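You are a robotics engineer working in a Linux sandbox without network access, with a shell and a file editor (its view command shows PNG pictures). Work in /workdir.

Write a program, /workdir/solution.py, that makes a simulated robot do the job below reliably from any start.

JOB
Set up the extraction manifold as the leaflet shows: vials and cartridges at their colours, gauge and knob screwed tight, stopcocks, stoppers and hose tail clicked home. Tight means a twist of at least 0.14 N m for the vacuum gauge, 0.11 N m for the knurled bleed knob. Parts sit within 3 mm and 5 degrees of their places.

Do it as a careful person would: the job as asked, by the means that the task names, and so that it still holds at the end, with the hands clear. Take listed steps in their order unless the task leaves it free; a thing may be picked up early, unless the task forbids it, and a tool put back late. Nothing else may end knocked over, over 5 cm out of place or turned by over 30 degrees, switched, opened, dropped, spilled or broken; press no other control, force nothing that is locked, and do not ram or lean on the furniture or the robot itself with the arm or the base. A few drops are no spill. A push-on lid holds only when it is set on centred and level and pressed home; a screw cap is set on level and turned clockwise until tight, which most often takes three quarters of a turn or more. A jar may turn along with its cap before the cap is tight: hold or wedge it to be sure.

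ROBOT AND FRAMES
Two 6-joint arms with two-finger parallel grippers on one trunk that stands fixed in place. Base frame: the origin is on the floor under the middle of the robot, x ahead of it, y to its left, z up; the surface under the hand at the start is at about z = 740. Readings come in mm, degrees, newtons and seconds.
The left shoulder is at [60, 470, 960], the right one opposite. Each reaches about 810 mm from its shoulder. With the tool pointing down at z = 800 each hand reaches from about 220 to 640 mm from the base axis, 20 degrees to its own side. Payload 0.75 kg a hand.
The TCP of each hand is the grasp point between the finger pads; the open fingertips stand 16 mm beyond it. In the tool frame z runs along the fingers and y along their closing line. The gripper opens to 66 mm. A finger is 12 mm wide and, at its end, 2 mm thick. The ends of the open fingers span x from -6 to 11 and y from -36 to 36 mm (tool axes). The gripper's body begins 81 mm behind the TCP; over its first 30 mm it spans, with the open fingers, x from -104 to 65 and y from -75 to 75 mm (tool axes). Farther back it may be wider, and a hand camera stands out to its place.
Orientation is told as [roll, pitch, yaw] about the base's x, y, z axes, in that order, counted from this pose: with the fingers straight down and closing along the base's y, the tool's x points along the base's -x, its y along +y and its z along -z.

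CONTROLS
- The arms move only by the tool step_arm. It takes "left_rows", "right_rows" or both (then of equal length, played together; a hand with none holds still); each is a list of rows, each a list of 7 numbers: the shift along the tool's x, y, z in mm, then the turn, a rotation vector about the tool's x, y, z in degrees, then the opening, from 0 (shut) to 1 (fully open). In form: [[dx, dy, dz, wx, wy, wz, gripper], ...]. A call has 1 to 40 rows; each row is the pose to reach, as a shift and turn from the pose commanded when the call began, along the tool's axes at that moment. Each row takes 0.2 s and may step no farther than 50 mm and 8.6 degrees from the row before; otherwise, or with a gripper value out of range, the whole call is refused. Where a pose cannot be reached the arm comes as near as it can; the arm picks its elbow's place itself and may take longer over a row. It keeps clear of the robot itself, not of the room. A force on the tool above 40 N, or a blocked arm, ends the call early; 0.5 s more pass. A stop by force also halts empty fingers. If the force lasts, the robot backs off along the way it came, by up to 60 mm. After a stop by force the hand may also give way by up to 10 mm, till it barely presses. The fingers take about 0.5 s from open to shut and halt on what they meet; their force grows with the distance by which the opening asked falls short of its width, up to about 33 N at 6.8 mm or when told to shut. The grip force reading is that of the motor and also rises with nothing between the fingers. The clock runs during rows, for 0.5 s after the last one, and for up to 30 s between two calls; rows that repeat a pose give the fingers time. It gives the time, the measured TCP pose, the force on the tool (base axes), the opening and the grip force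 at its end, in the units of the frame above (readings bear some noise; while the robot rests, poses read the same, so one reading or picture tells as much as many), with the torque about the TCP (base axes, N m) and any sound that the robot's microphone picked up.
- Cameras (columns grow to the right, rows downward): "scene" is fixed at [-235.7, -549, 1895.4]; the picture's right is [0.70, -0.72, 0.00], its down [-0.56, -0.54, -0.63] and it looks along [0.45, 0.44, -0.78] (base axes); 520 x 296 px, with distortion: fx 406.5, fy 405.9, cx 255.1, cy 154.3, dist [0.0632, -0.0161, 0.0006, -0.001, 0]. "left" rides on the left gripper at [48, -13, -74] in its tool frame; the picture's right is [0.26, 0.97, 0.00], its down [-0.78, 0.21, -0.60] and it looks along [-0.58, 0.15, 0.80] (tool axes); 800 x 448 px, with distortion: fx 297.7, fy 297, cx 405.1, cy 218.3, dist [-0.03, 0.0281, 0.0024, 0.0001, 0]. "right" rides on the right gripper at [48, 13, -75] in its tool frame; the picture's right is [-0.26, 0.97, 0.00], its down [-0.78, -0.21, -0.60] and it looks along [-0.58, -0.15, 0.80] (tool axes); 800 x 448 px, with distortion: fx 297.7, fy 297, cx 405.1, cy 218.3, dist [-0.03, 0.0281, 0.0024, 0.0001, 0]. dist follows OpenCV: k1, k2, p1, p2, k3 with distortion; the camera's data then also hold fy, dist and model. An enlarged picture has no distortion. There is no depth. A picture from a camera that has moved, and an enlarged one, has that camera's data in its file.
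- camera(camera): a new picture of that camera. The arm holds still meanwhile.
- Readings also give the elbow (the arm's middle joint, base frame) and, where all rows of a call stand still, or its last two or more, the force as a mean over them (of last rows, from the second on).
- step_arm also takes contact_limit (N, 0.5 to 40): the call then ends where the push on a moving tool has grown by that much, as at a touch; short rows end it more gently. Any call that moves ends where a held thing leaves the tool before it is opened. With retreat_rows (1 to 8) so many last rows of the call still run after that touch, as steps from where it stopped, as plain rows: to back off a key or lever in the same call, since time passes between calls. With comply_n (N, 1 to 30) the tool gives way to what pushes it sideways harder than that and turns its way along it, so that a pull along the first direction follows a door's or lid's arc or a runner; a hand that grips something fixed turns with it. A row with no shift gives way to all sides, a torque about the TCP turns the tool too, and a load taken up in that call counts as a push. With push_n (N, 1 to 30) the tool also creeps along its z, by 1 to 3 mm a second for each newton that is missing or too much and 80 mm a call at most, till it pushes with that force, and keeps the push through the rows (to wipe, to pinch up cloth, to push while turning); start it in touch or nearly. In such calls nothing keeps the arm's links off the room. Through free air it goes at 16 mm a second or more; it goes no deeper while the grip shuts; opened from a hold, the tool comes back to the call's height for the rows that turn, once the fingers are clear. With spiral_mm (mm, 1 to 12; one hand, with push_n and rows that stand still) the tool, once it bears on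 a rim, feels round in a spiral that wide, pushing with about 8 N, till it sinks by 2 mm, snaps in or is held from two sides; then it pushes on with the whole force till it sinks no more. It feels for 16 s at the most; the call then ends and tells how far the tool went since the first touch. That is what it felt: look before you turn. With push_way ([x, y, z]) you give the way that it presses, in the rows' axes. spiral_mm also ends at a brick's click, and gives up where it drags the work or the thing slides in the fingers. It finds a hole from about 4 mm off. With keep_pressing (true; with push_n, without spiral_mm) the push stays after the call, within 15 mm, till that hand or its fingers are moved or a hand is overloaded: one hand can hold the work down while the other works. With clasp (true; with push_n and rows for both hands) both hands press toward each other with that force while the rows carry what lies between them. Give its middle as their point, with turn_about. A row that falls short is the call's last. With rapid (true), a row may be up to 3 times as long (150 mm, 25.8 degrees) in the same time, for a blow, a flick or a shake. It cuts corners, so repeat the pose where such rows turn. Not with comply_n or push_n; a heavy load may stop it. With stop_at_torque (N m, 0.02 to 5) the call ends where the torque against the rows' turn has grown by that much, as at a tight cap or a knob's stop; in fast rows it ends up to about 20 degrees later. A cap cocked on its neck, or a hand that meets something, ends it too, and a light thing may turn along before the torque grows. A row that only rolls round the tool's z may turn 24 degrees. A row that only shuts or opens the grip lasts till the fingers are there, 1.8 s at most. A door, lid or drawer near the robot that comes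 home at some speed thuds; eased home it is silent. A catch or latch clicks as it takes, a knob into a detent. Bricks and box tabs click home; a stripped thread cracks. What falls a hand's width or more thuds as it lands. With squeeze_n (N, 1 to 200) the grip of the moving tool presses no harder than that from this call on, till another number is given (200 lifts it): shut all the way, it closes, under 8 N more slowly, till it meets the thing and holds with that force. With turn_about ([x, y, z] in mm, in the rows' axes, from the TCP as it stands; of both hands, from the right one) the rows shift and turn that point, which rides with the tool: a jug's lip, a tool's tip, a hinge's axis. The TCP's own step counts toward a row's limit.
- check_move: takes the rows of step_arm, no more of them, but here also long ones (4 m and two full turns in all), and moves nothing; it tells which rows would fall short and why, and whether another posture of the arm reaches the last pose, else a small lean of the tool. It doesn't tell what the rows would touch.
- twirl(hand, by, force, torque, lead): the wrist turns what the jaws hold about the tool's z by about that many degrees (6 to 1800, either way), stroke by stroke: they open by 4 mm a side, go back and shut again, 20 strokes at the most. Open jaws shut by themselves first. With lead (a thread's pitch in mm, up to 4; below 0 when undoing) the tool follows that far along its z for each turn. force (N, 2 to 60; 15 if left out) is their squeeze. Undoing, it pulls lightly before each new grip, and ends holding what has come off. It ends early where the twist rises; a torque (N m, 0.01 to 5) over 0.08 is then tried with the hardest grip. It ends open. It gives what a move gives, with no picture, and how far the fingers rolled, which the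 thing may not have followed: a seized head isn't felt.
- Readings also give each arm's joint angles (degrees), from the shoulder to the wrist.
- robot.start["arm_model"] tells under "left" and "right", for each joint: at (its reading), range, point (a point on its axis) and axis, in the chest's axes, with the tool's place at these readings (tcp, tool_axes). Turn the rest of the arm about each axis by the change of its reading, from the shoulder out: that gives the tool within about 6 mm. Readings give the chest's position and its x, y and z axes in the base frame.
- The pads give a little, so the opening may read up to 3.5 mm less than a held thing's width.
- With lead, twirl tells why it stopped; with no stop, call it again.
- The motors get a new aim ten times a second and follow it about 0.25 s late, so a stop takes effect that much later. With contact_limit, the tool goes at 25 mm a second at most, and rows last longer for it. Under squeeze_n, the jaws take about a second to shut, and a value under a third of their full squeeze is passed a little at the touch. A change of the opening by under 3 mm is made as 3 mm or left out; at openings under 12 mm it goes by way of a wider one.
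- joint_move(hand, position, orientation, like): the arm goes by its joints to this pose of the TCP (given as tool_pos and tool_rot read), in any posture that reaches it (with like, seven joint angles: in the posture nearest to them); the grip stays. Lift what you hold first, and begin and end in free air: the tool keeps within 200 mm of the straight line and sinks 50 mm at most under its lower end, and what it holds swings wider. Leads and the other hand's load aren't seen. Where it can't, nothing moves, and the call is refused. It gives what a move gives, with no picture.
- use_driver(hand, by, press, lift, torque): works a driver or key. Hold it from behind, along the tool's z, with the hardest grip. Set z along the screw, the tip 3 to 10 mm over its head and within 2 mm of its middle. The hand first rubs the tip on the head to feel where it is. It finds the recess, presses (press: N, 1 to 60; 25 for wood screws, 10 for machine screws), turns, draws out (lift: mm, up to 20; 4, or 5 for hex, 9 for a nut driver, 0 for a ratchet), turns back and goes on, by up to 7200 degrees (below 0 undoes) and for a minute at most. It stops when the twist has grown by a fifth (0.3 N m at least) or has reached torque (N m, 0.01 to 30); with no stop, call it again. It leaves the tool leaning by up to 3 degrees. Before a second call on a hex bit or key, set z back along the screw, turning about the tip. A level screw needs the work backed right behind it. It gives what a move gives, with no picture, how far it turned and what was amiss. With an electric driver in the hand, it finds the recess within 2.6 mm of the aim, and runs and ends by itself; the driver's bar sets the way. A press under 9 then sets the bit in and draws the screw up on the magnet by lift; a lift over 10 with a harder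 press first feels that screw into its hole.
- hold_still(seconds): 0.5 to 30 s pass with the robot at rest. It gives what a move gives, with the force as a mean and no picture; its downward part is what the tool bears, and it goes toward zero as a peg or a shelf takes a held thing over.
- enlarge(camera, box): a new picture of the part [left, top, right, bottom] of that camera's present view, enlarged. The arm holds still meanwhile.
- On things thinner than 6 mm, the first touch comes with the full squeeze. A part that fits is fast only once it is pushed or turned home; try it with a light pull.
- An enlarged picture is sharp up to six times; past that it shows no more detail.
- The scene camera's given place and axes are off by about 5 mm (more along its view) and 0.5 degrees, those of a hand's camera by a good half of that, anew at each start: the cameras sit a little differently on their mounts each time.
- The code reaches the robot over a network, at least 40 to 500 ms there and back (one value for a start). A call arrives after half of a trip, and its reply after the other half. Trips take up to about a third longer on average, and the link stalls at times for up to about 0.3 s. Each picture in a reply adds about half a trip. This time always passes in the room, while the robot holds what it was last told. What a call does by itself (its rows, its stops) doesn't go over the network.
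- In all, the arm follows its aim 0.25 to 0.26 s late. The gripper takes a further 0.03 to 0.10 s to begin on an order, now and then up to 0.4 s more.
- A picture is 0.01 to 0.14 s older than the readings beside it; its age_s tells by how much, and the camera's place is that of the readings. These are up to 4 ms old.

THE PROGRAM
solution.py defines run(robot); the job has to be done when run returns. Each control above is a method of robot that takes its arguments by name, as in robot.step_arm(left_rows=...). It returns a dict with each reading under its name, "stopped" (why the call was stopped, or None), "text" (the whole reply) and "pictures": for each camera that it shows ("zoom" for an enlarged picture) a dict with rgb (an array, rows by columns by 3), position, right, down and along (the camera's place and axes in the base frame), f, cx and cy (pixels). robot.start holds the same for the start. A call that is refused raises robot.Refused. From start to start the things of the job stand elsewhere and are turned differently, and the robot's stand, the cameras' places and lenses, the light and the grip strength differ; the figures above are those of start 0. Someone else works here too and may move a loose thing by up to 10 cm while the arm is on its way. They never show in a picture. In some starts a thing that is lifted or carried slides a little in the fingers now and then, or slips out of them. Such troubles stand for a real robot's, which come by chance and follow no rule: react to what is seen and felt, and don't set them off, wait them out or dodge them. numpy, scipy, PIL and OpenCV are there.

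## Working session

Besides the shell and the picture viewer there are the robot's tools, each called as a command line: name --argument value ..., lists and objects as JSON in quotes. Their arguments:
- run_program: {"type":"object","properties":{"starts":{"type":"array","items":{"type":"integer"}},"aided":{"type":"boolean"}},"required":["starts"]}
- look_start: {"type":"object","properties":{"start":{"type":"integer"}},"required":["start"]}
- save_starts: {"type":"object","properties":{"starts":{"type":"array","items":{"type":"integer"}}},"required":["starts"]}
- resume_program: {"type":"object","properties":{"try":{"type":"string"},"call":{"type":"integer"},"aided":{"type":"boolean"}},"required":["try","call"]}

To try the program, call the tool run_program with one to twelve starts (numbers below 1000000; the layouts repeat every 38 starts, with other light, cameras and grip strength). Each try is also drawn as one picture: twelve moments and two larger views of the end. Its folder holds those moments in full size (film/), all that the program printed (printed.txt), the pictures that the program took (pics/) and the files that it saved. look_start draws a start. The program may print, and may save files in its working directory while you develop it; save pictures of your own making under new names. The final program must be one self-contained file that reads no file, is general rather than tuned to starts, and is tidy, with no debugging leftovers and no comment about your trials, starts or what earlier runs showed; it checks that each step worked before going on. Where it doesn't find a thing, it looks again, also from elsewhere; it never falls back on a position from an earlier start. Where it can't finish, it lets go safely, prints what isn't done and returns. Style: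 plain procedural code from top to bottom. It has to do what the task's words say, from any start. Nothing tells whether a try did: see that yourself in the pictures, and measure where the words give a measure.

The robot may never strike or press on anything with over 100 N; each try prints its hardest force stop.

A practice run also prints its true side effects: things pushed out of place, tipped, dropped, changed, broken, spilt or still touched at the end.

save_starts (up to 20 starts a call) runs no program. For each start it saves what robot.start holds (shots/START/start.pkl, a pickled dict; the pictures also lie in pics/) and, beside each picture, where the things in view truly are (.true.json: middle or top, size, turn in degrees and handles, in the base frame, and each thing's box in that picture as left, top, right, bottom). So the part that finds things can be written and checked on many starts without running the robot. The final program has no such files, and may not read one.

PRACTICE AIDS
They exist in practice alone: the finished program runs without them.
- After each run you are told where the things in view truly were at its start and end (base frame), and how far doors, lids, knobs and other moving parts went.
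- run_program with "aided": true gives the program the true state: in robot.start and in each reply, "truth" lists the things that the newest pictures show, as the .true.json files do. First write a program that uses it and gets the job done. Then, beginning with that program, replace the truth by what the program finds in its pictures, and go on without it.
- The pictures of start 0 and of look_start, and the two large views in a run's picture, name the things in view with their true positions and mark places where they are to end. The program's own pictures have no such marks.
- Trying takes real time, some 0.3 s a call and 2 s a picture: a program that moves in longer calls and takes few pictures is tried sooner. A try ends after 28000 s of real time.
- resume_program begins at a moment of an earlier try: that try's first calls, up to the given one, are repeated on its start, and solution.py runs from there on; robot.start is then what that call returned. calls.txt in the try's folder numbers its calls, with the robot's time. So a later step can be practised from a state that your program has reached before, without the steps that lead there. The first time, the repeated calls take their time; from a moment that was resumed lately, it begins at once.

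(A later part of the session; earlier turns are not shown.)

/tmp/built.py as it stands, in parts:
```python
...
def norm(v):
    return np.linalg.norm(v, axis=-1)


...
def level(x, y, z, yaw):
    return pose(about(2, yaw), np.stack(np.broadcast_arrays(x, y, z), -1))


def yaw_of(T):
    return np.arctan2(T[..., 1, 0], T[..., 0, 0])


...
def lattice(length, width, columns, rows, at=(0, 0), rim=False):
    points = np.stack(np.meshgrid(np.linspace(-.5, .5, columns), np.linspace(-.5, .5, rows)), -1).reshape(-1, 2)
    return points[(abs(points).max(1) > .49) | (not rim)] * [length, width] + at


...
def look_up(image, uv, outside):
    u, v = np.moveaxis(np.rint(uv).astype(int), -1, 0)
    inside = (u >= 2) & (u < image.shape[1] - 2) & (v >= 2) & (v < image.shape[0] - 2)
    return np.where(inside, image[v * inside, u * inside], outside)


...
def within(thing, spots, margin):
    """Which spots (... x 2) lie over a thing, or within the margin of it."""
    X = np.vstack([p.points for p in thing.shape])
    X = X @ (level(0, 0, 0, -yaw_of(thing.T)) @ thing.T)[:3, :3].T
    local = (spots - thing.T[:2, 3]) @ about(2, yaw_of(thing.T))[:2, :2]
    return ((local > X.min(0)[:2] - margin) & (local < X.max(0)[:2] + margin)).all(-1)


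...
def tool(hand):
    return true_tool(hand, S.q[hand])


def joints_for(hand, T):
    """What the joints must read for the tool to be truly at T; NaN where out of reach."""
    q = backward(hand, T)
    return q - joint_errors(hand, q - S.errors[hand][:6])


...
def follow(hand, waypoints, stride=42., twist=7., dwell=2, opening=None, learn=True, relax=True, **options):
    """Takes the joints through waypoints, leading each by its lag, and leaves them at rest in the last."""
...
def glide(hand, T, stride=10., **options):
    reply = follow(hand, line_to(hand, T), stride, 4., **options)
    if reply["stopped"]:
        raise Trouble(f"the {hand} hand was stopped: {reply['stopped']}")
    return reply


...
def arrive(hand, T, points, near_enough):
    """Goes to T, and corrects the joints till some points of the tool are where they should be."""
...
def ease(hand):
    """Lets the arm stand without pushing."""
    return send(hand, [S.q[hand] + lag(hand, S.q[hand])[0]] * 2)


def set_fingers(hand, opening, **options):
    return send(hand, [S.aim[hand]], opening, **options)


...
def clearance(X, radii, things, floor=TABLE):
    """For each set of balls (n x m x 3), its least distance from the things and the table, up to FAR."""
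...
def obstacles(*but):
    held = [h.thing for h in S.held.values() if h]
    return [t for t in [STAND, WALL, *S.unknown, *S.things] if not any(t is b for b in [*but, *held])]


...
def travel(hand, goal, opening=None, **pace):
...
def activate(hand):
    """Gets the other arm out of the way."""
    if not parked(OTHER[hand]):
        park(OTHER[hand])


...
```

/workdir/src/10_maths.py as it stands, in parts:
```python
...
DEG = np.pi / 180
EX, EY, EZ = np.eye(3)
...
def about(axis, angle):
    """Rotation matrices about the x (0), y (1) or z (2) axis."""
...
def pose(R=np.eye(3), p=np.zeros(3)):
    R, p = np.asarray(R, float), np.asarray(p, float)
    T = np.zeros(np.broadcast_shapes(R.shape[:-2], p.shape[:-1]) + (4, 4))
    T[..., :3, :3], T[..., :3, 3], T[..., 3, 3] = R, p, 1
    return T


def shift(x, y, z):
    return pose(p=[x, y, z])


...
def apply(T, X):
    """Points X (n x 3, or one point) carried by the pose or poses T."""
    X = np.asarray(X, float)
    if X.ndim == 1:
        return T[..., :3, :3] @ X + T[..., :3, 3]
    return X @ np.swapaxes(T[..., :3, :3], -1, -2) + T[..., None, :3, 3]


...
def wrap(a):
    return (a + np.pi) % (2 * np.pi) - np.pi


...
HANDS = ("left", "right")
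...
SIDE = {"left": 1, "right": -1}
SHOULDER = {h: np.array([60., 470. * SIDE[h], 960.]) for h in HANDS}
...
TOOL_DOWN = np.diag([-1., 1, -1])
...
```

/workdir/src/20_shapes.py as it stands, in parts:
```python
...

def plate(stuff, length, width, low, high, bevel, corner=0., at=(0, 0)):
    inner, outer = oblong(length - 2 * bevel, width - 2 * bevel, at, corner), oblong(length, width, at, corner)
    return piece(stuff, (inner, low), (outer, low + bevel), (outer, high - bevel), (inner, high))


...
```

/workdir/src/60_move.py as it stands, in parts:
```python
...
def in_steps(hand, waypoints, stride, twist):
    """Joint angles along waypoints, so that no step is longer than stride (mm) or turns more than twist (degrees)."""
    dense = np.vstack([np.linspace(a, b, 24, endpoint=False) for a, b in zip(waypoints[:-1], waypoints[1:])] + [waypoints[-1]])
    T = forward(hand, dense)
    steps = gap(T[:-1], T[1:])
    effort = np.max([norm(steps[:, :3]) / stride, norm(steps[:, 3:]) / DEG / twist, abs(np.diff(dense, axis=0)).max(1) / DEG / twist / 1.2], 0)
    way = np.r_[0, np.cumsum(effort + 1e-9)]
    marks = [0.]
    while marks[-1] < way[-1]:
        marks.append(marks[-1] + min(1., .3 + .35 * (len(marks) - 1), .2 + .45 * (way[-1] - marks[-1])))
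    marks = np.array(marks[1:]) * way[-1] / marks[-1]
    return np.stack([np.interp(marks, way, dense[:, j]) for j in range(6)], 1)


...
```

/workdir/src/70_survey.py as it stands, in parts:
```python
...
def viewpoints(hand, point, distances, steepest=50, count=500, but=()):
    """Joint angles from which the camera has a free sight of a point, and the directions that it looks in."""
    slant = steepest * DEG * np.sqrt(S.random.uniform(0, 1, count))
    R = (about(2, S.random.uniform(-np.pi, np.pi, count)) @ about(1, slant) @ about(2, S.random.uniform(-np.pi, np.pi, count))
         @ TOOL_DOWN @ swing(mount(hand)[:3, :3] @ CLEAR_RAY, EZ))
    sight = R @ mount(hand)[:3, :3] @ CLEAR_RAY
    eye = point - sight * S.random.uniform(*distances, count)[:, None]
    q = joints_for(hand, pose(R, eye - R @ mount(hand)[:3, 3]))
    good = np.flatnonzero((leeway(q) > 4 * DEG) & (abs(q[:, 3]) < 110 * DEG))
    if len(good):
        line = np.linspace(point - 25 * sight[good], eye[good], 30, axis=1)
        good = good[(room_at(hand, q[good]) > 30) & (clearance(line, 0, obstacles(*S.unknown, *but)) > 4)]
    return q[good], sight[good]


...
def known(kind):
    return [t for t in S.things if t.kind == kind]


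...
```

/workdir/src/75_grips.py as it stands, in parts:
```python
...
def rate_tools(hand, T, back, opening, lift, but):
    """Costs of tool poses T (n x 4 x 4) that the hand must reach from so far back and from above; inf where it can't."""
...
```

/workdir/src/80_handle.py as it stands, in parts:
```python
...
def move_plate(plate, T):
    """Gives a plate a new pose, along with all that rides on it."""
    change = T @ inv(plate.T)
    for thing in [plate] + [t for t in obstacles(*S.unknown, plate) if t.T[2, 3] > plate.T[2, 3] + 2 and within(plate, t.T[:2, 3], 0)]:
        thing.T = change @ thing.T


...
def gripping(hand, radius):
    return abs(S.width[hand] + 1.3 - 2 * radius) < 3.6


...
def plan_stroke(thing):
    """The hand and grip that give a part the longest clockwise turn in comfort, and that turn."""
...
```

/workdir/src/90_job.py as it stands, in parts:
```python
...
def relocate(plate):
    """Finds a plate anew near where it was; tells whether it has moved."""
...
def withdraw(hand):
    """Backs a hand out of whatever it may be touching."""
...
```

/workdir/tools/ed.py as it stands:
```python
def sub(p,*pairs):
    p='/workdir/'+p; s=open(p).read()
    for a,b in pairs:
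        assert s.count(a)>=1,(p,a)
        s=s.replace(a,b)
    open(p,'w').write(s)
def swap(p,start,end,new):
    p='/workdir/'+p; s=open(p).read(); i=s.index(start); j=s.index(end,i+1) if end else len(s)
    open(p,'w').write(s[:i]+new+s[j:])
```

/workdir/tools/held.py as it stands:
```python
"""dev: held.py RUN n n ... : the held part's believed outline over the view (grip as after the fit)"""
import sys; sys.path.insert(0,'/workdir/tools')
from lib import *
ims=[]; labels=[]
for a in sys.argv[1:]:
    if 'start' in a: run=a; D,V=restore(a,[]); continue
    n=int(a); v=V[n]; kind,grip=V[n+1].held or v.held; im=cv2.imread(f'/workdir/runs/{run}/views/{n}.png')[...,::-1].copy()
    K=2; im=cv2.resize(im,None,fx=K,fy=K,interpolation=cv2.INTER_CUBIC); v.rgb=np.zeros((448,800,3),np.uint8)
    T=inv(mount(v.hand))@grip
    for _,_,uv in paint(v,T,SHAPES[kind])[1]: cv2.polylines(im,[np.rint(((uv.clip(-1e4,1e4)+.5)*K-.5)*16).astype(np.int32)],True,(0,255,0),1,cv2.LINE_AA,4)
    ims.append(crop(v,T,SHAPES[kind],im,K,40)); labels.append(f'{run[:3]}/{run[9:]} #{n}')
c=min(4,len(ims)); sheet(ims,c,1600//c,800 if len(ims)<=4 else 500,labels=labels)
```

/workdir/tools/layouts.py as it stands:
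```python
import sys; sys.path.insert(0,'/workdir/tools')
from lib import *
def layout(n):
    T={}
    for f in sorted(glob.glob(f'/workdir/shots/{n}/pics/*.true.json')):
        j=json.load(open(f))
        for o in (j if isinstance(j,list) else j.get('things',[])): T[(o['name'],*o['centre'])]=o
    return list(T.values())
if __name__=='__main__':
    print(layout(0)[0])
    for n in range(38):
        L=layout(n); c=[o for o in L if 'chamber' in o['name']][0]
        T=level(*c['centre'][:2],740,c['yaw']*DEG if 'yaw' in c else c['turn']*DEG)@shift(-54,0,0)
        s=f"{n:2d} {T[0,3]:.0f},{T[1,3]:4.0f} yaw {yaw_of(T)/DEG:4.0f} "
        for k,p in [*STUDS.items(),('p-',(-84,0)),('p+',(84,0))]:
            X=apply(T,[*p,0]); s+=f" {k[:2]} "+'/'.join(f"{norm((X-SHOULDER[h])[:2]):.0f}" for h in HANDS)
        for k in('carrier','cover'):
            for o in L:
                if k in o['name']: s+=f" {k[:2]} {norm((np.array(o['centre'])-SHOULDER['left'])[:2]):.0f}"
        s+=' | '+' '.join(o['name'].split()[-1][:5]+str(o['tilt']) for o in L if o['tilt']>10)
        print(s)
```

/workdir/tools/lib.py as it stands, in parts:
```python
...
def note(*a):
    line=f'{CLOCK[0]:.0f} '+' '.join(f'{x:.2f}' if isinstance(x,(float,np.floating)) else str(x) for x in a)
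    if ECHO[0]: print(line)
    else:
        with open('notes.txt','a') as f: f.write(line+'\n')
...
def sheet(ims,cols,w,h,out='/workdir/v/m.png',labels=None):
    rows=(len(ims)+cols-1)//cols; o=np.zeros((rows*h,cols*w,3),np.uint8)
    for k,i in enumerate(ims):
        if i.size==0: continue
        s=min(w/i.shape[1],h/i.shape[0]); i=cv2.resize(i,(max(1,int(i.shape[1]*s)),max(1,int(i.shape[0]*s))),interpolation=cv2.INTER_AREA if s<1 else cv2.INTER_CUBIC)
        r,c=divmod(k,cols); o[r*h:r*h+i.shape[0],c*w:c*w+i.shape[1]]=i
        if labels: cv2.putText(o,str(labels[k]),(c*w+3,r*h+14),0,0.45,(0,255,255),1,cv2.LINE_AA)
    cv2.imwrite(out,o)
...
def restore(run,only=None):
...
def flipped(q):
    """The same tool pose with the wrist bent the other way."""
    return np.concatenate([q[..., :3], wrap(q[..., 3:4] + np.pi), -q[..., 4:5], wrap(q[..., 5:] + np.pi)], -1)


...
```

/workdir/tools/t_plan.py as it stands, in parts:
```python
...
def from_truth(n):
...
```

```bash
cd /workdir; sed -i 's/^def plate(/def bevelled(/; s/\([[ (]\)plate("/\1bevelled("/g' src/20_shapes.py; grep -n '[^_.a-z]plate(' src/* | head; grep -n 'slant\|EX\b\|EY\b\|wrap' src/10_maths.py src/30_views.py | head -20; grep -n 'stuff' src/30_views.py; grep -n 'score\|shares' src/*; sed -n 40,108p tools/lib.py | grep -n 'def '; python tools/layouts.py | tail -38 | cut -c1-170
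```

```text
src/10_maths.py:4:EX, EY, EZ = np.eye(3)
src/10_maths.py:89:def wrap(a):
src/10_maths.py:144:    upper, slant = norm(UPPER_ARM), np.arctan2(UPPER_ARM[0], UPPER_ARM[2])
src/10_maths.py:148:    lean = (np.arctan2(np.hypot(d[..., 0], d[..., 1]), d[..., 2]) - slant
src/10_maths.py:150:    M = about(1, -(lean + bend + slant)) @ about(2, -waist) @ T[..., :3, :3]
src/10_maths.py:151:    return np.stack([waist, lean, bend + slant, np.arctan2(M[..., 1, 2], M[..., 0, 2]),
104:    order = back_to_front([p for p in shape if p.stuff], inv(T)[:3, 3])
113:        outlines.append((p.stuff, p.points[ahead][hull], uv[hull]))
128:    for k, (stuff, X, uv) in enumerate(outlines):
142:    stuffs = np.full(256, -1)
143:    stuffs[1:len(outlines) + 1] = [STUFF[o[0]] for o in outlines]
144:    keep = (inner == label) & (outer < label) & (stuffs[inner] != stuffs[outer]) & (look_up(view.hidden, uv, 1) == 0)
145:    inner, outer = stuffs[inner[keep]], stuffs[outer[keep]]
src/30_views.py:197:            firmness, pull, shares, counts = np.zeros((6, 6)), np.zeros(6), [], []
src/30_views.py:206:                shares.append((edges.weight * (abs(miss) < 1 + v.f / 900 + play * v.f / norm(T[:3, 3] - C[:3, 3]))).sum() / (len(miss) + 3))
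src/30_views.py:209:    return Record(T=T, shares=np.array(shares), counts=np.array(counts), firmness=firmness,
src/30_views.py:210:                  share=np.dot(shares, counts) / (sum(counts) + 5))
src/50_find.py:49:    """The best places (x, y, yaw, score) for a pattern of probes: groups of material, weight, height and points."""
src/50_find.py:59:        score = np.zeros_like(best)
src/50_find.py:62:                score += layer[j:j + inner[1], i:i + inner[0]]
src/50_find.py:63:        best_yaw[score > best] = yaw
src/50_find.py:64:        np.maximum(best, score, out=best)
src/50_find.py:213:                for x, y, yaw, score in vote(views, part_probes(kind, mode, height), extent, 2, yaws, PART_COUNTS[kind] + 2, 20, allowed, maps):
src/50_find.py:214:                    guesses.append((score, mode, height, x, y, yaw))
src/50_find.py:216:    for score, mode, height, x, y, yaw in sorted(guesses, key=lambda g: -g[0]):
src/50_find.py:219:            first = x, y, score
src/50_find.py:221:        if first is None or score < max(.45, first[2] - .3):
src/50_find.py:231:                fit.mode, fit.height, fit.score, fit.views = mode, height, score, shown
src/60_move.py:133:    shares = np.linspace(0, 1, 2 + int(max(norm(way[:3]) / 12, norm(way[3:]) / (8 * DEG))))[1:]
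src/60_move.py:134:    q = joints_for(hand, tool(hand) @ nudge(shares[:, None] * way))
src/70_survey.py:99:    for x, y, yaw, score in vote([view], probes, region, 4, np.arange(72) * 5 * DEG, 2, 40):
src/70_survey.py:101:            if score > .7:
7:def grid_(l,w,n,m,at=(0,0)): return np.stack(np.meshgrid(np.linspace(-l/2,l/2,n),np.linspace(-w/2,w/2,m)),-1).reshape(-1,2)+at
8:def ring_(l,w,n,m,at=(0,0)):
10:def tune(fn,x0,V,Ts,free_pose=True,reaches=(5,3,2),sig=3.,names=None):
20:            def dist(p):
34:def restore(run,only=None):
45:def report_cal(free=True,rows=True):
57:def probe(*a): pass
59:def flipped(q):
64:def backward_near(hand, T, near):
 0 413, 138 yaw   65  ga 433/881 kn 492/868 ho 496/914 p- 517/620 p+ 465/787 ca 229 co 562 | stopc90
 1 339, 219 yaw  -83  ga 539/610 kn 495/588 ho 537/550 p- 317/818 p+ 443/671 ca 231 co 567 | stopc90 stopc90
 2 504, 132 yaw -112  ga 654/585 kn 593/583 ho 619/539 p- 542/830 p+ 586/667 ca 264 co 570 | stopc90 stopc90
 3 492, 122 yaw  -90  ga 701/617 kn 648/587 ho 685/554 p- 506/802 p+ 611/667 ca 211 co 582 | stopc90 stopc90
 4 462, 117 yaw   97  ga 394/840 kn 454/859 ho 432/896 p- 600/651 p+ 475/777 ca 213 co 587 | stopc90
 5 489, 146 yaw -118  ga 619/577 kn 557/586 ho 579/540 p- 531/834 p+ 558/667 ca 228 co 587 | stopc90 stopc90
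 6 499,  47 yaw  153  ga 452/633 kn 445/692 ho 402/694 p- 690/703 p+ 530/664 ca 221 co 552 | stopc90 stopc90
 7 458, 137 yaw   81  ga 426/884 kn 488/887 ho 480/930 p- 567/650 p+ 481/803 ca 219 co 543 | cartr88 stopc90 stopc90 stopp90
 8 383, 236 yaw  -54  ga 580/733 kn 550/680 ho 595/667 p- 320/821 p+ 480/739 ca 226 co 496 | cartr89 stopc90 stopp90 gauge63
 9 461, 250 yaw  -90  ga 587/690 kn 531/669 ho 565/631 p- 423/898 p+ 503/752 ca 241 co 533 | stopc90
10 452, 272 yaw -157  ga 378/688 kn 326/744 ho 312/715 p- 497/906 p+ 390/776 ca 233 co 499 | stopc90 stopc90
11 326, 197 yaw    2  ga 505/831 kn 523/771 ho 561/799 p- 330/689 p+ 442/756 ca 199 co 567 | cartr89 stopc90 stopp90
12 365, 183 yaw  -41  ga 599/722 kn 583/662 ho 629/661 p- 335/749 p+ 503/703 ca 244 co 498 | stopc90
13 483, 319 yaw  -91  ga 557/755 kn 498/738 ho 528/698 p- 430/971 p+ 483/821 ca 259 co 625 | cartr89 stopc90 stopc90 stopp90
14 365, 344 yaw -125  ga 367/688 kn 304/724 ho 320/681 p- 358/951 p+ 322/788 ca 242 co 433 | stopc90
15 363, 123 yaw    6  ga 566/800 kn 591/744 ho 625/777 p- 418/625 p+ 514/716 ca 219 co 471 | stopc90 stopc90 stopp90
16 444, 143 yaw -167  ga 449/586 kn 397/646 ho 384/622 p- 558/785 p+ 459/666 ca 190 co 450 | stopc90 stopc90
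17 484, 323 yaw  -92  ga 554/757 kn 494/741 ho 523/701 p- 431/975 p+ 480/825 ca 245 co 550 | stopc90 stopp90
18 410,  56 yaw   62  ga 475/810 kn 536/797 ho 535/842 p- 578/548 p+ 516/716 ca 223 co 550 | cartr88 stopc90 stopc90 stopp90
19 405, 201 yaw  -50  ga 620/733 kn 593/677 ho 639/669 p- 356/791 p+ 520/727 ca 248 co 577 | cartr88 stopc90
20 416,  71 yaw   -1  ga 654/780 kn 675/724 ho 712/757 p- 482/607 p+ 595/696 ca 215 co 582 | stopc90
21 543, 188 yaw  -80  ga 707/727 kn 656/687 ho 693/662 p- 509/876 p+ 617/761 ca 284 co 676 | stopc90 stopp90
22 439, 218 yaw  146  ga 276/794 kn 295/847 ho 249/860 p- 539/782 p+ 371/797 ca 219 co 501 | stopc90 stopp90
23 475, 275 yaw -162  ga 376/709 kn 331/767 ho 309/740 p- 523/916 p+ 402/793 ca 243 co 566 | stopc90
24 479, 145 yaw  -90  ga 675/624 kn 622/596 ho 659/561 p- 483/815 p+ 586/676 ca 239 co 554 | stopc90 stopc90
25 355, 252 yaw    4  ga 505/898 kn 517/839 ho 557/867 p- 308/747 p+ 434/821 ca 231 co 503 | cartr89 stopc90
26 511, 311 yaw -127  ga 486/720 kn 425/747 ho 429/702 p- 510/986 p+ 460/819 ca 255 co 598 | cartr88 cartr77 stopc90
27 443,   7 yaw  112  ga 422/697 kn 463/730 ho 423/760 p- 682/576 p+ 522/657 ca 233 co 576 | cartr88 stopc90 stopp90
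28 448, 183 yaw  142  ga 302/776 kn 323/827 ho 277/842 p- 566/753 p+ 398/774 ca 249 co 528 | cartr89 stopp90
29 480, 228 yaw  -89  ga 618/687 kn 563/663 ho 597/627 p- 447/887 p+ 533/745 ca 216 co 636 | cartr88 stopc90 stopp90
30 534, 245 yaw  -82  ga 661/756 kn 607/721 ho 642/691 p- 484/923 p+ 575/798 ca 278 co 543 | cartr88 stopc90 stopp90
31 359, 198 yaw  -89  ga 560/590 kn 512/573 ho 552/533 p- 352/809 p+ 466/657 ca 201 co 535 | stopc90
32 477, 289 yaw  -98  ga 555/713 kn 495/704 ho 522/662 p- 439/945 p+ 483/788 ca 280 co 536 | stopc90
33 447,  99 yaw  128  ga 353/739 kn 384/782 ho 340/805 p- 619/668 p+ 453/719 ca 215 co 477 | stopc90
34 376, 118 yaw  -89  ga 635/536 kn 589/513 ho 630/476 p- 413/742 p+ 539/596 ca 236 co 549 | stopc90 stopc90 stopp90
35 441, 208 yaw   90  ga 362/928 kn 425/936 ho 416/978 p- 515/706 p+ 421/852 ca 280 co 611 | cartr88 stopc90 stopc90
36 351, 208 yaw  -25  ga 562/782 kn 557/719 ho 601/729 p- 312/745 p+ 473/740 ca 205 co 455 | cartr88 stopc90 stopc90 stopp90
37 498, 184 yaw  152  ga 349/761 kn 359/819 ho 313/825 p- 607/800 p+ 439/783 ca 220 co 540 | stopp90
```

```bash
cd /workdir; cat > /tmp/e2.py <<'EOF'
import sys; sys.path.insert(0,'/workdir/tools')
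from ed import *
sub('src/10_maths.py',('EX, EY, EZ = np.eye(3)','EZ = np.array([0., 0, 1])'))
sub('src/30_views.py',('for k, (stuff, X, uv) in enumerate(outlines)','for k, (_, X, uv) in enumerate(outlines)'),('Record(T=T, shares=np.array(shares), counts','Record(T=T, counts'))
sub('src/50_find.py',('fit.mode, fit.height, fit.score, fit.views = mode, height, score, shown','fit.mode, fit.height, fit.views = mode, height, shown'))
EOF
python /tmp/e2.py; sed -n 86,93p src/10_maths.py; grep -n 'def slant' -A4 src/*; grep -n 'EX\b\|EY\b\|wrap(\|\.score\|\.shares' tools/lib.py tools/live.py tools/show.py tools/held.py
cat > tools/t_far.py <<'EOF'
import sys; sys.path.insert(0,'/workdir/tools')
from t_plan import *
import lib
ECHO[0]=False
LINES=[]
lib.note=lambda *a: LINES.append(a)
def fresh(n):
    from_truth(n); S.grips=GR; S.load=dict.fromkeys(HANDS,0.)
    for h in HANDS: S.q[h]=joints_for(h,pose(about(2,SIDE[h]*.5)@TOOL_DOWN,PARKING[h]))
    for t in S.things: t.tried=[]
GR={}
def stud_costs():
    s=''
    ch=known('chamber')[0]
    for k,th in THREADS.items():
        t=Record(kind=k,shape=SHAPES[k],T=ch.T@shift(*STUDS[k],BLOCK_TOP+3),tried=[])
        S.things=[x for x in S.things if x.kind!=k]+[t]
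    S.things=[x for x in S.things if x.kind!='hose tail']+[Record(kind='hose tail',shape=SHAPES['hose tail'],T=ch.T@shift(*STUDS['hose tail'],BLOCK_TOP),tried=[])]
    for k in THREADS:
        t=known(k)[0]
        try: st=plan_stroke(t); s+=f" {k} {st.hand[0]} cost {st.cost:.1f} {st.angle/DEG:.0f}deg tilt {st.tilt} r{st.radius} {'C' if st.cramped else ''} |"
        except Trouble: s+=f" {k} NONE |"
    return s
if __name__=='__main__':
    for n in map(int,sys.argv[1:]):
        fresh(n); print(n,stud_costs(),flush=True)
EOF
time python tools/t_far.py 0 2 3 5 8 9 12 15 19 20 21 24 29 30 31 36
```

```text
    return np.concatenate([D[..., :3, 3], turn_vector(D[..., :3, :3])], -1)


def wrap(a):
    return (a + np.pi) % (2 * np.pi) - np.pi


def angle_between(a, b):
src/50_find.py:23:def slant(view, z, corner, cell, size):
src/50_find.py-24-    """For each spot of a level map, the sine of the angle at which the view looks down on it, from the vertical."""
src/50_find.py-25-    x, y, height = np.float32(camera_of(view)[:3, 3] - [*corner, z])
src/50_find.py-26-    aside = (cell * np.arange(size[0], dtype="f") - x) ** 2 + ((cell * np.arange(size[1], dtype="f") - y) ** 2)[:, None]
src/50_find.py-27-    return np.sqrt(aside / (aside + height ** 2))
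tools/lib.py:100:    return np.concatenate([q[..., :3], wrap(q[..., 3:4] + np.pi), -q[..., 4:5], wrap(q[..., 5:] + np.pi)], -1)
tools/lib.py:106:    return np.where((norm(wrap(q - near)) <= norm(wrap(other - near)))[..., None], q, other)
0  knob l cost 9.1 90deg tilt -10 r12.9  | gauge l cost 4.8 285deg tilt 0 r22  |
2  knob r cost 9.2 90deg tilt 20 r12.9  | gauge r cost 7.0 285deg tilt 0 r22  |
3  knob r cost 10.1 75deg tilt 20 r12.9  | gauge r cost 8.9 75deg tilt 20 r22  |
5  knob r cost 9.2 90deg tilt 20 r12.9  | gauge r cost 5.5 285deg tilt 0 r22  |
8  knob l cost 11.7 45deg tilt 0 r12.9  | gauge l cost 5.8 285deg tilt 0 r22  |
9  knob l cost 9.4 90deg tilt -10 r12.9  | gauge l cost 7.4 285deg tilt 0 r22  |
12  knob l cost 13.4 45deg tilt 0 r12.9  | gauge l cost 8.8 90deg tilt 10 r22  |
15  knob NONE | gauge l cost 4.9 285deg tilt 0 r22  |
19  knob r cost 21.3 30deg tilt 40 r12.9  | gauge l cost 11.8 60deg tilt 20 r22  |
20  knob NONE | gauge NONE |
21  knob r cost 17.0 45deg tilt 40 r12.9  | gauge NONE |
24  knob r cost 10.4 75deg tilt 20 r12.9  | gauge r cost 9.0 75deg tilt 20 r22  |
29  knob l cost 11.8 45deg tilt 0 r12.9  | gauge r cost 13.2 60deg tilt 40 r22  |
30  knob NONE | gauge NONE |
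31  knob l cost 9.1 90deg tilt -10 r12.9  | gauge l cost 4.8 285deg tilt 0 r22  |
36  knob l cost 11.7 45deg tilt 0 r12.9  | gauge l cost 4.8 285deg tilt 0 r22  |
real	0m12.303s
user	0m11.910s
sys	0m0.310s
```

```bash
cd /workdir; cat > /tmp/e3.py <<'EOF'
import sys; sys.path.insert(0,'/workdir/tools')
from ed import *
sub('src/10_maths.py',('''def wrap(a):
    return (a + np.pi) % (2 * np.pi) - np.pi


''',''),('upper, slant =','upper, skew ='),(') - slant\n',') - skew\n'),('bend + slant','bend + skew'))
sub('src/70_survey.py',('    slant = steepest','    steep = steepest'),('about(1, slant)','about(1, steep)'))
sub('src/60_move.py',('    effort = np.max','    length = np.max'),('np.cumsum(effort + 1e-9)','np.cumsum(length + 1e-9)'))
sub('tools/lib.py',('def flipped(q):','def wrap(a): return (a + np.pi) % (2 * np.pi) - np.pi\nEX,EY=np.eye(3)[:2]\ndef flipped(q):'))
EOF
python /tmp/e3.py; cat > tools/topview.py <<'EOF'
import sys; sys.path.insert(0,'/workdir/tools')
from t_far import *
def top(extra=()):
    im=np.full((420,640,3),255,np.uint8)
    P=lambda X:np.int32(np.c_[(900-X[:,1])*.5,(880-X[:,0])*.5])
    for h in HANDS:
        for r in(500,600): cv2.circle(im,tuple(P(SHOULDER[h][None])[0].tolist()),r//2,(200,200,200),1)
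    for t,c in [(t,{'chamber':(200,0,0),'tray':(0,120,0),'leaflet':(150,150,150)}.get(t.kind,(0,0,200))) for t in S.things]+[(t,(255,0,255)) for t in extra]:
        for p in t.shape:
            if p.solid: cv2.polylines(im,[cv2.convexHull(P(apply(t.T,p.points)))],True,c,1)
    return im
if __name__=='__main__':
    ims=[]
    for n in map(int,sys.argv[1:]): fresh(n); ims.append(top())
    sheet(ims,3,520,340,labels=sys.argv[1:])
EOF
python tools/topview.py 15 20 21 30 19 12 29 3 6
```

```text
(no output)
```

View /workdir/v/m.png

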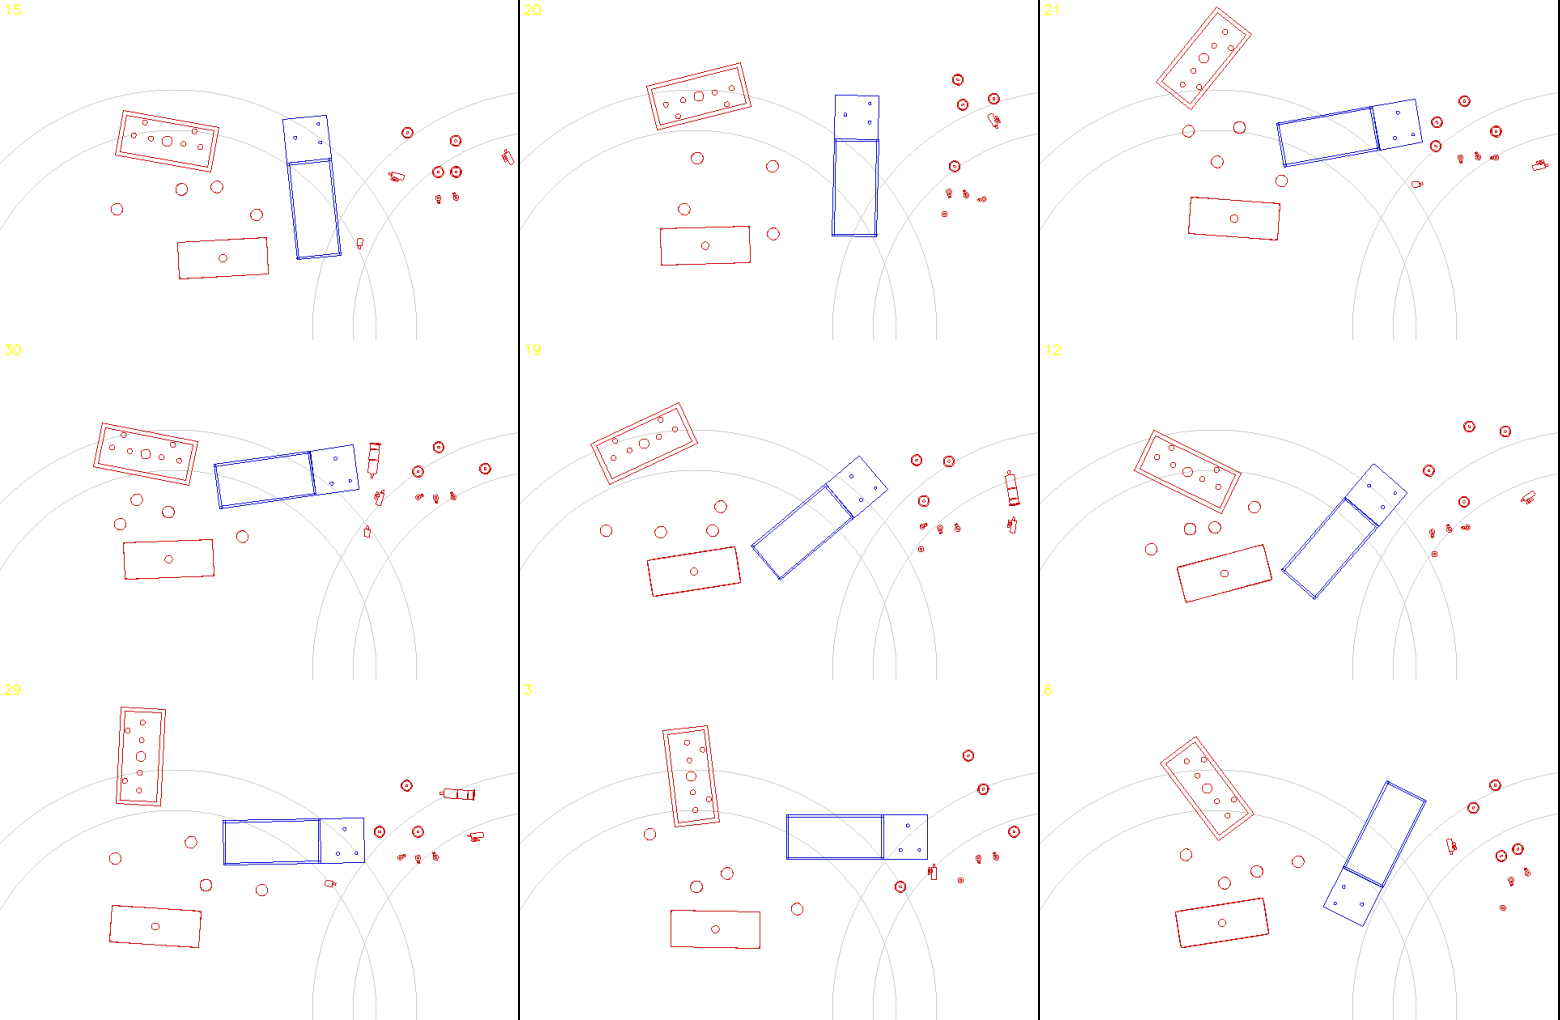

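```bash
cd /workdir; grep -n 'def within' -A8 src/*; grep -n 'BENCH =\|PARKING =\|SHOULDER =' src/*; grep -n 'def level' -A5 src/10_maths.py;  grep -n 'def apply' -A5 src/10_maths.py; grep -n 'origin' src/* | grep -v 60_move; grep -n 'def new_thing' -A5 src/*; grep -n 'def look_up' -A8 src/*; sed -n '/^def begin/,$p' src/70_survey.py
```

```text
src/50_find.py:97:def within(thing, spots, margin):
src/50_find.py-98-    """Which spots (... x 2) lie over a thing, or within the margin of it."""
src/50_find.py-99-    X = np.vstack([p.points for p in thing.shape])
src/50_find.py-100-    X = X @ (level(0, 0, 0, -yaw_of(thing.T)) @ thing.T)[:3, :3].T
src/50_find.py-101-    local = (spots - thing.T[:2, 3]) @ about(2, yaw_of(thing.T))[:2, :2]
src/50_find.py-102-    return ((local > X.min(0)[:2] - margin) & (local < X.max(0)[:2] + margin)).all(-1)
src/50_find.py-103-
src/50_find.py-104-
src/50_find.py-105-def views_of(point, views, count, but=(), axis=np.zeros(3)):
src/10_maths.py:106:SHOULDER = {h: np.array([60., 470. * SIDE[h], 960.]) for h in HANDS}
src/50_find.py:5:BENCH = np.array([[150., -560.], [850., 950.]])
src/70_survey.py:220:PARKING = {hand: np.array([270., 560 * SIDE[hand], 1080]) for hand in HANDS}
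56:def level(x, y, z, yaw):
57-    return pose(about(2, yaw), np.stack(np.broadcast_arrays(x, y, z), -1))
58-
59-
60-def yaw_of(T):
61-    return np.arctan2(T[..., 1, 0], T[..., 0, 0])
69:def apply(T, X):
70-    """Points X (n x 3, or one point) carried by the pose or poses T."""
71-    X = np.asarray(X, float)
72-    if X.ndim == 1:
73-        return T[..., :3, :3] @ X + T[..., :3, 3]
74-    return X @ np.swapaxes(T[..., :3, :3], -1, -2) + T[..., None, :3, 3]
src/90_job.py:77:        places = [place_on(None, thing.origin, 0)]
src/90_job.py:152:            thing.origin = thing.T
src/70_survey.py:131:def new_thing(kind):
src/70_survey.py-132-    return Record(kind=kind, shape=SHAPES[kind], home=None, tried=[], sure=False, fast=False, handle_seen=False, turned=0.)
src/70_survey.py-133-
src/70_survey.py-134-
src/70_survey.py-135-def known(kind):
src/70_survey.py-136-    return [t for t in S.things if t.kind == kind]
src/30_views.py:84:def look_up(image, uv, outside):
src/30_views.py-85-    u, v = np.moveaxis(np.rint(uv).astype(int), -1, 0)
src/30_views.py-86-    inside = (u >= 2) & (u < image.shape[1] - 2) & (v >= 2) & (v < image.shape[0] - 2)
src/30_views.py-87-    return np.where(inside, image[v * inside, u * inside], outside)
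src/30_views.py-88-
src/30_views.py-89-
src/30_views.py-90-def back_to_front(pieces, eye):
src/30_views.py-91-    least, most = np.array([p.least for p in pieces]), np.array([p.most for p in pieces])
src/30_views.py-92-    beyond = least[:, None] >= most - .005
def begin(robot):
    start = robot.start
    S.__dict__.clear()
    S.robot, S.random = robot, np.random.default_rng(1)
    S.q, S.width, S.aim, S.gain, S.likeness = {}, {}, {}, {}, {}
    S.trim = {h: np.zeros((2, 6)) for h in HANDS}
    S.errors = {h: np.zeros(len(ARM_SLACK)) for h in HANDS}
    S.held, S.load = dict.fromkeys(HANDS), dict.fromkeys(HANDS, 0.)
    S.adrift, S.heard, S.cramped = dict.fromkeys(HANDS, True), "", False
    S.things, S.views, S.sightings, S.calibrated, S.grips = [], [], [], False, {}
    S.unknown = [Record(T=np.eye(4), shape=[block(700, 2000, 0, 875, (540, 0)), block(300, 1000, 0, 1025, (740, 150))])]
    take_readings(start)
    S.opening = dict.fromkeys(HANDS, FULL_OPENING)
    S.given_mount = {h: inv(tool_reading(start, h)) @ picture_pose(start["pictures"][h]) for h in HANDS}
    S.lens = {h: Record(f=start["pictures"][h]["f"], centre=np.array([start["pictures"][h][c] for c in ("cx", "cy")])) for h in HANDS}
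    for hand in HANDS:
        resync(hand)
    for hand in HANDS:
        park(hand)
```

```bash
cd /workdir; cat > src/85_slide.py <<'EOF'


# ------------------------------------------------------------------ sliding the chamber into reach

CHAMBER_MIDDLE = np.array([54., 0, 0])
CHAMBER_OUTLINE = np.array([(*at, z) for at in lattice(348, 110, 24, 8, CHAMBER_MIDDLE[:2], rim=True) for z in (6, 34)])
WALL_GRIPS = np.array([level(x, y, RIM - 14, (yaw + flip) * DEG) @ pose(about(1, np.pi + tilt * DEG)) @ shift(-PAD_MIDDLE, 0, 4 - FINGERTIP)
                       for x, y, yaw in [*[(x, y, 0) for x in (-90, -45, 0, 45, 90) for y in (-52.5, 52.5)],
                                         *[(x, y, 90) for x in (-117.5, 117.5) for y in (-24, 0, 24)]]
                       for flip in (0, 180) for tilt in range(-45, 46, 15)])


def displacement(chamber, poses):
    """How far the poses are from the chamber's first one, as a share of the shift or turn that is allowed."""
    ends = np.array([0 * CHAMBER_MIDDLE, CHAMBER_MIDDLE])
    moved = norm(apply(poses, ends) - apply(chamber.origin, ends)).max(-1)
    return np.maximum(moved / 50, abs(yaw_of(inv(chamber.origin) @ poses)) / (30 * DEG))


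def plan_slide(chamber, spots, easy, for_good):
    """A hand, its grip on a wall and the chamber's way to where the spots are in easier reach; None if it isn't worth it."""
    def strain(poses, allowed):
        apart = np.min([norm((apply(poses, spots) - SHOULDER[hand])[..., :2]) for hand in HANDS], 0)
        beyond = np.maximum(displacement(chamber, poses) - allowed, 0)
        return ((np.maximum(apart - easy, 0) / 40) ** 2).sum(-1) + (60 * np.sign(beyond) + 60 * beyond if for_good else np.sign(beyond))

    def ways(moves, count):
        x, y, yaw = np.moveaxis(moves[:, None] * np.linspace(0, 1, count)[:, None], -1, 0)
        return chamber.T @ shift(*CHAMBER_MIDDLE) @ level(x, y, 0, yaw) @ shift(*-CHAMBER_MIDDLE)

    moves = S.random.normal(size=(6000, 3)) * [55, 55, 22 * DEG]
    lengths = norm(moves * [1, 1, 110])
    costs = strain(ways(moves, 2)[:, 1], .65) + lengths / 50
    order = costs.argsort()[:1500]
    order = order[costs[order] < strain(chamber.T, .85) - 2.5]
    X = apply(ways(moves[order], 7), CHAMBER_OUTLINE)
    others = [t for t in obstacles(chamber) if t.T[2, 3] < TABLE + 5 or not within(chamber, t.T[:2, 3], 0)]
    room = clearance(X.reshape(-1, *CHAMBER_OUTLINE.shape), 0, others, 0).reshape(-1, 7)
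    on_table = look_up(S.table_top, (X[:, -1, :, :2] - BENCH[0]) / 4, 0).all(-1)
    slides = []
    for k in order[on_table & (room >= np.minimum(14, room[:, :1] + np.arange(7))).all(1)][:12]:
        way, lever = ways(moves[k:k + 1], 4)[0], WALL_GRIPS[:, :2, 3] - CHAMBER_MIDDLE[:2]
        twist = abs(110 ** 2 * moves[k, 2] - lever[:, 0] * moves[k, 1] + lever[:, 1] * moves[k, 0]) / lengths[k]
        for hand in HANDS:
            cost = np.max([rate_tools(hand, T @ WALL_GRIPS, 45, 26, 25, [chamber] * bool(n)) for n, T in enumerate(way)], 0) + twist / 20
            slides.append(Record(cost=cost.min() + costs[k], hand=hand, grip=WALL_GRIPS[cost.argmin()], way=way, info=(moves[k] * [1, 1, 57], twist[cost.argmin()], cost.min(), costs[k])))
    slide = min(slides, key=lambda s: s.cost, default=None)
    note("slide", strain(chamber.T, .85), displacement(chamber, chamber.T), len(order), slide and (slide.hand, slide.grip[:3, 3].round(), slide.info))
    return slide if slide and np.isfinite(slide.cost) else None


def slide_chamber(spots, easy, for_good):
    """Slides the chamber till some spots of it are in easy reach; if for good, it must end near where it first stood."""
    chamber = known("chamber")[0]
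    for _ in range(4):
        S.cramped, slide = False, plan_slide(chamber, np.c_[spots, np.zeros(len(spots))], easy, for_good)
        if not slide:
            return
        hand = slide.hand
        try:
            if relocate(chamber):
                continue
            activate(hand)
            travel(hand, joints_for(hand, chamber.T @ slide.grip @ shift(0, 0, -45)), 26)
            arrive(hand, chamber.T @ slide.grip, EZ[None] * 10, 1.5)
            set_fingers(hand, 0, squeeze_n=200)
            note("  wall", S.width[hand])
            if gripping(hand, 2.5) and not follow(hand, joints_for(hand, slide.way @ slide.grip), 8, 2, learn=False)["stopped"]:
                move_plate(chamber, slide.way[-1])
            ease(hand)
            set_fingers(hand, 26)
            glide(hand, tool(hand) @ shift(0, 0, -45))
        except Trouble:
            note("!!", sys.exc_info()[1])
            withdraw(hand)
        relocate(chamber)
        note("  slid", gap(slide.way[-1], chamber.T) * [1, 1, 1, 57, 57, 57])
EOF
cat > tools/t_slide.py <<'EOF'
import sys; sys.path.insert(0,'/workdir/tools')
from topview import *
import lib
ims=[]; labs=[]
for n in map(int,sys.argv[1:]):
    if os.path.exists(f'/workdir/runs/W_start{n}'):
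        restore(f'W_start{n}'); S.grips=GR; S.load=dict.fromkeys(HANDS,0.)
        for h in HANDS: S.q[h]=joints_for(h,pose(about(2,SIDE[h]*.5)@TOOL_DOWN,PARKING[h]))
    else: fresh(n)
    ch=known('chamber')[0]; ch.origin=ch.T; ex=[]; t0=time.time(); S.cramped=False
    for spots,easy,good in ((list(STUDS.values()),[560,530,600],False),(list(PORTS.values())[::3],600,True)):
        for k in range(3):
            LINES.clear(); s=plan_slide(ch,np.c_[spots,np.zeros(len(spots))],easy,good); a=LINES[-1]
            if s or a[1]>1: print(n,good,'strain %.1f disp %.2f'%a[1:3],*a[3:])
            if not s: break
            move_plate(ch,s.way[-1]); ex.append(Record(T=ch.T,shape=ch.shape[:1]+ch.shape[5:6]))
        if not good and ex:
            keep=S.things; print('   ',stud_costs()); S.things=keep
    if ex: ch.T=ch.origin; ims.append(top(ex)); labs.append(n)
    print(n,'t',round(time.time()-t0,1)) if time.time()-t0>5 else 0
sheet(ims[:12],4,400,262,labels=labs)
EOF
python tools/t_slide.py $(seq 0 37) 2>&1 | sed 's/array//g; s/np.float64//g; s/\(\.[0-9][0-9]\)[0-9]*/\1/g; s/  */ /g'
```

```text
2 False strain 2.2 disp 0.00 0 None
3 False strain 3.4 disp 0.00 6 None
6 True strain 5.1 disp 0.00 8 ('left', ([ 88., -52., 114.]), (([31.26, 7.6 , 10.58]), (9.05), (1.66), (2.52)))
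6 True strain 1.8 disp 0.65 0 None
12 False strain 2.9 disp 0.00 0 None
15 False strain 2.8 disp 0.00 0 None
19 False strain 5.7 disp 0.00 1179 ('left', ([-43., -52., 114.]), (([-30.5 , -7.29, -3.93]), (1.79), (1.27), (1.68)))
19 False strain 1.0 disp 0.63 0 None
 knob l cost 11.7 45deg tilt 0 r12.9 | gauge l cost 8.6 90deg tilt 10 r22 |
20 False strain 26.6 disp 0.00 1500 ('left', ([ 88., 52., 114.]), (([-90.01, 42.79, 28.17]), (1.84), (1.31), (3.43)))
20 False strain 1.2 disp 1.99 0 None
 knob l cost 9.9 75deg tilt -10 r12.9 | gauge l cost 4.8 285deg tilt 0 r22 |
20 True strain 128.6 disp 1.99 1349 ('left', ([ 47., 52., 114.]), (([ 48.72, -57.51, -9.99]), (0.28), (1.20), (1.55)))
20 t 5.6
21 False strain 28.5 disp 0.00 1500 ('left', ([ 89., -52., 114.]), (([-67. , -54.88, -32.25]), (13.45), (1.95), (3.40)))
21 False strain 1.3 disp 1.73 0 None
 knob l cost 9.1 90deg tilt -10 r12.9 | gauge l cost 6.0 285deg tilt 0 r22 |
21 True strain 112.9 disp 1.73 1065 ('left', ([118., 23., 114.]), (([16.05, 54.82, 14.69]), (0.02), (1.28), (1.27)))
24 False strain 5.2 disp 0.00 548 ('left', ([ -1., 52., 114.]), (([ 28.22, -15.23, -2.99]), (0.02), (1.29), (1.75)))
24 False strain 1.1 disp 0.64 0 None
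 knob r cost 9.2 90deg tilt 20 r12.9 | gauge r cost 7.2 120deg tilt 10 r22 |
29 False strain 2.8 disp 0.00 0 None
30 False strain 12.9 disp 0.00 1500 ('left', ([ 88., -52., 114.]), (([-54.09, -38.04, -19.5 ]), (0.02), (1.21), (2.62)))
30 False strain 1.1 disp 1.32 0 None
 knob l cost 9.1 90deg tilt -10 r12.9 | gauge l cost 5.2 285deg tilt 0 r22 |
30 True strain 88.4 disp 1.32 820 ('left', ([ 47., -52., 114.]), (([33. , 22.25, 7.58]), (0.88), (1.23), (0.84)))
```

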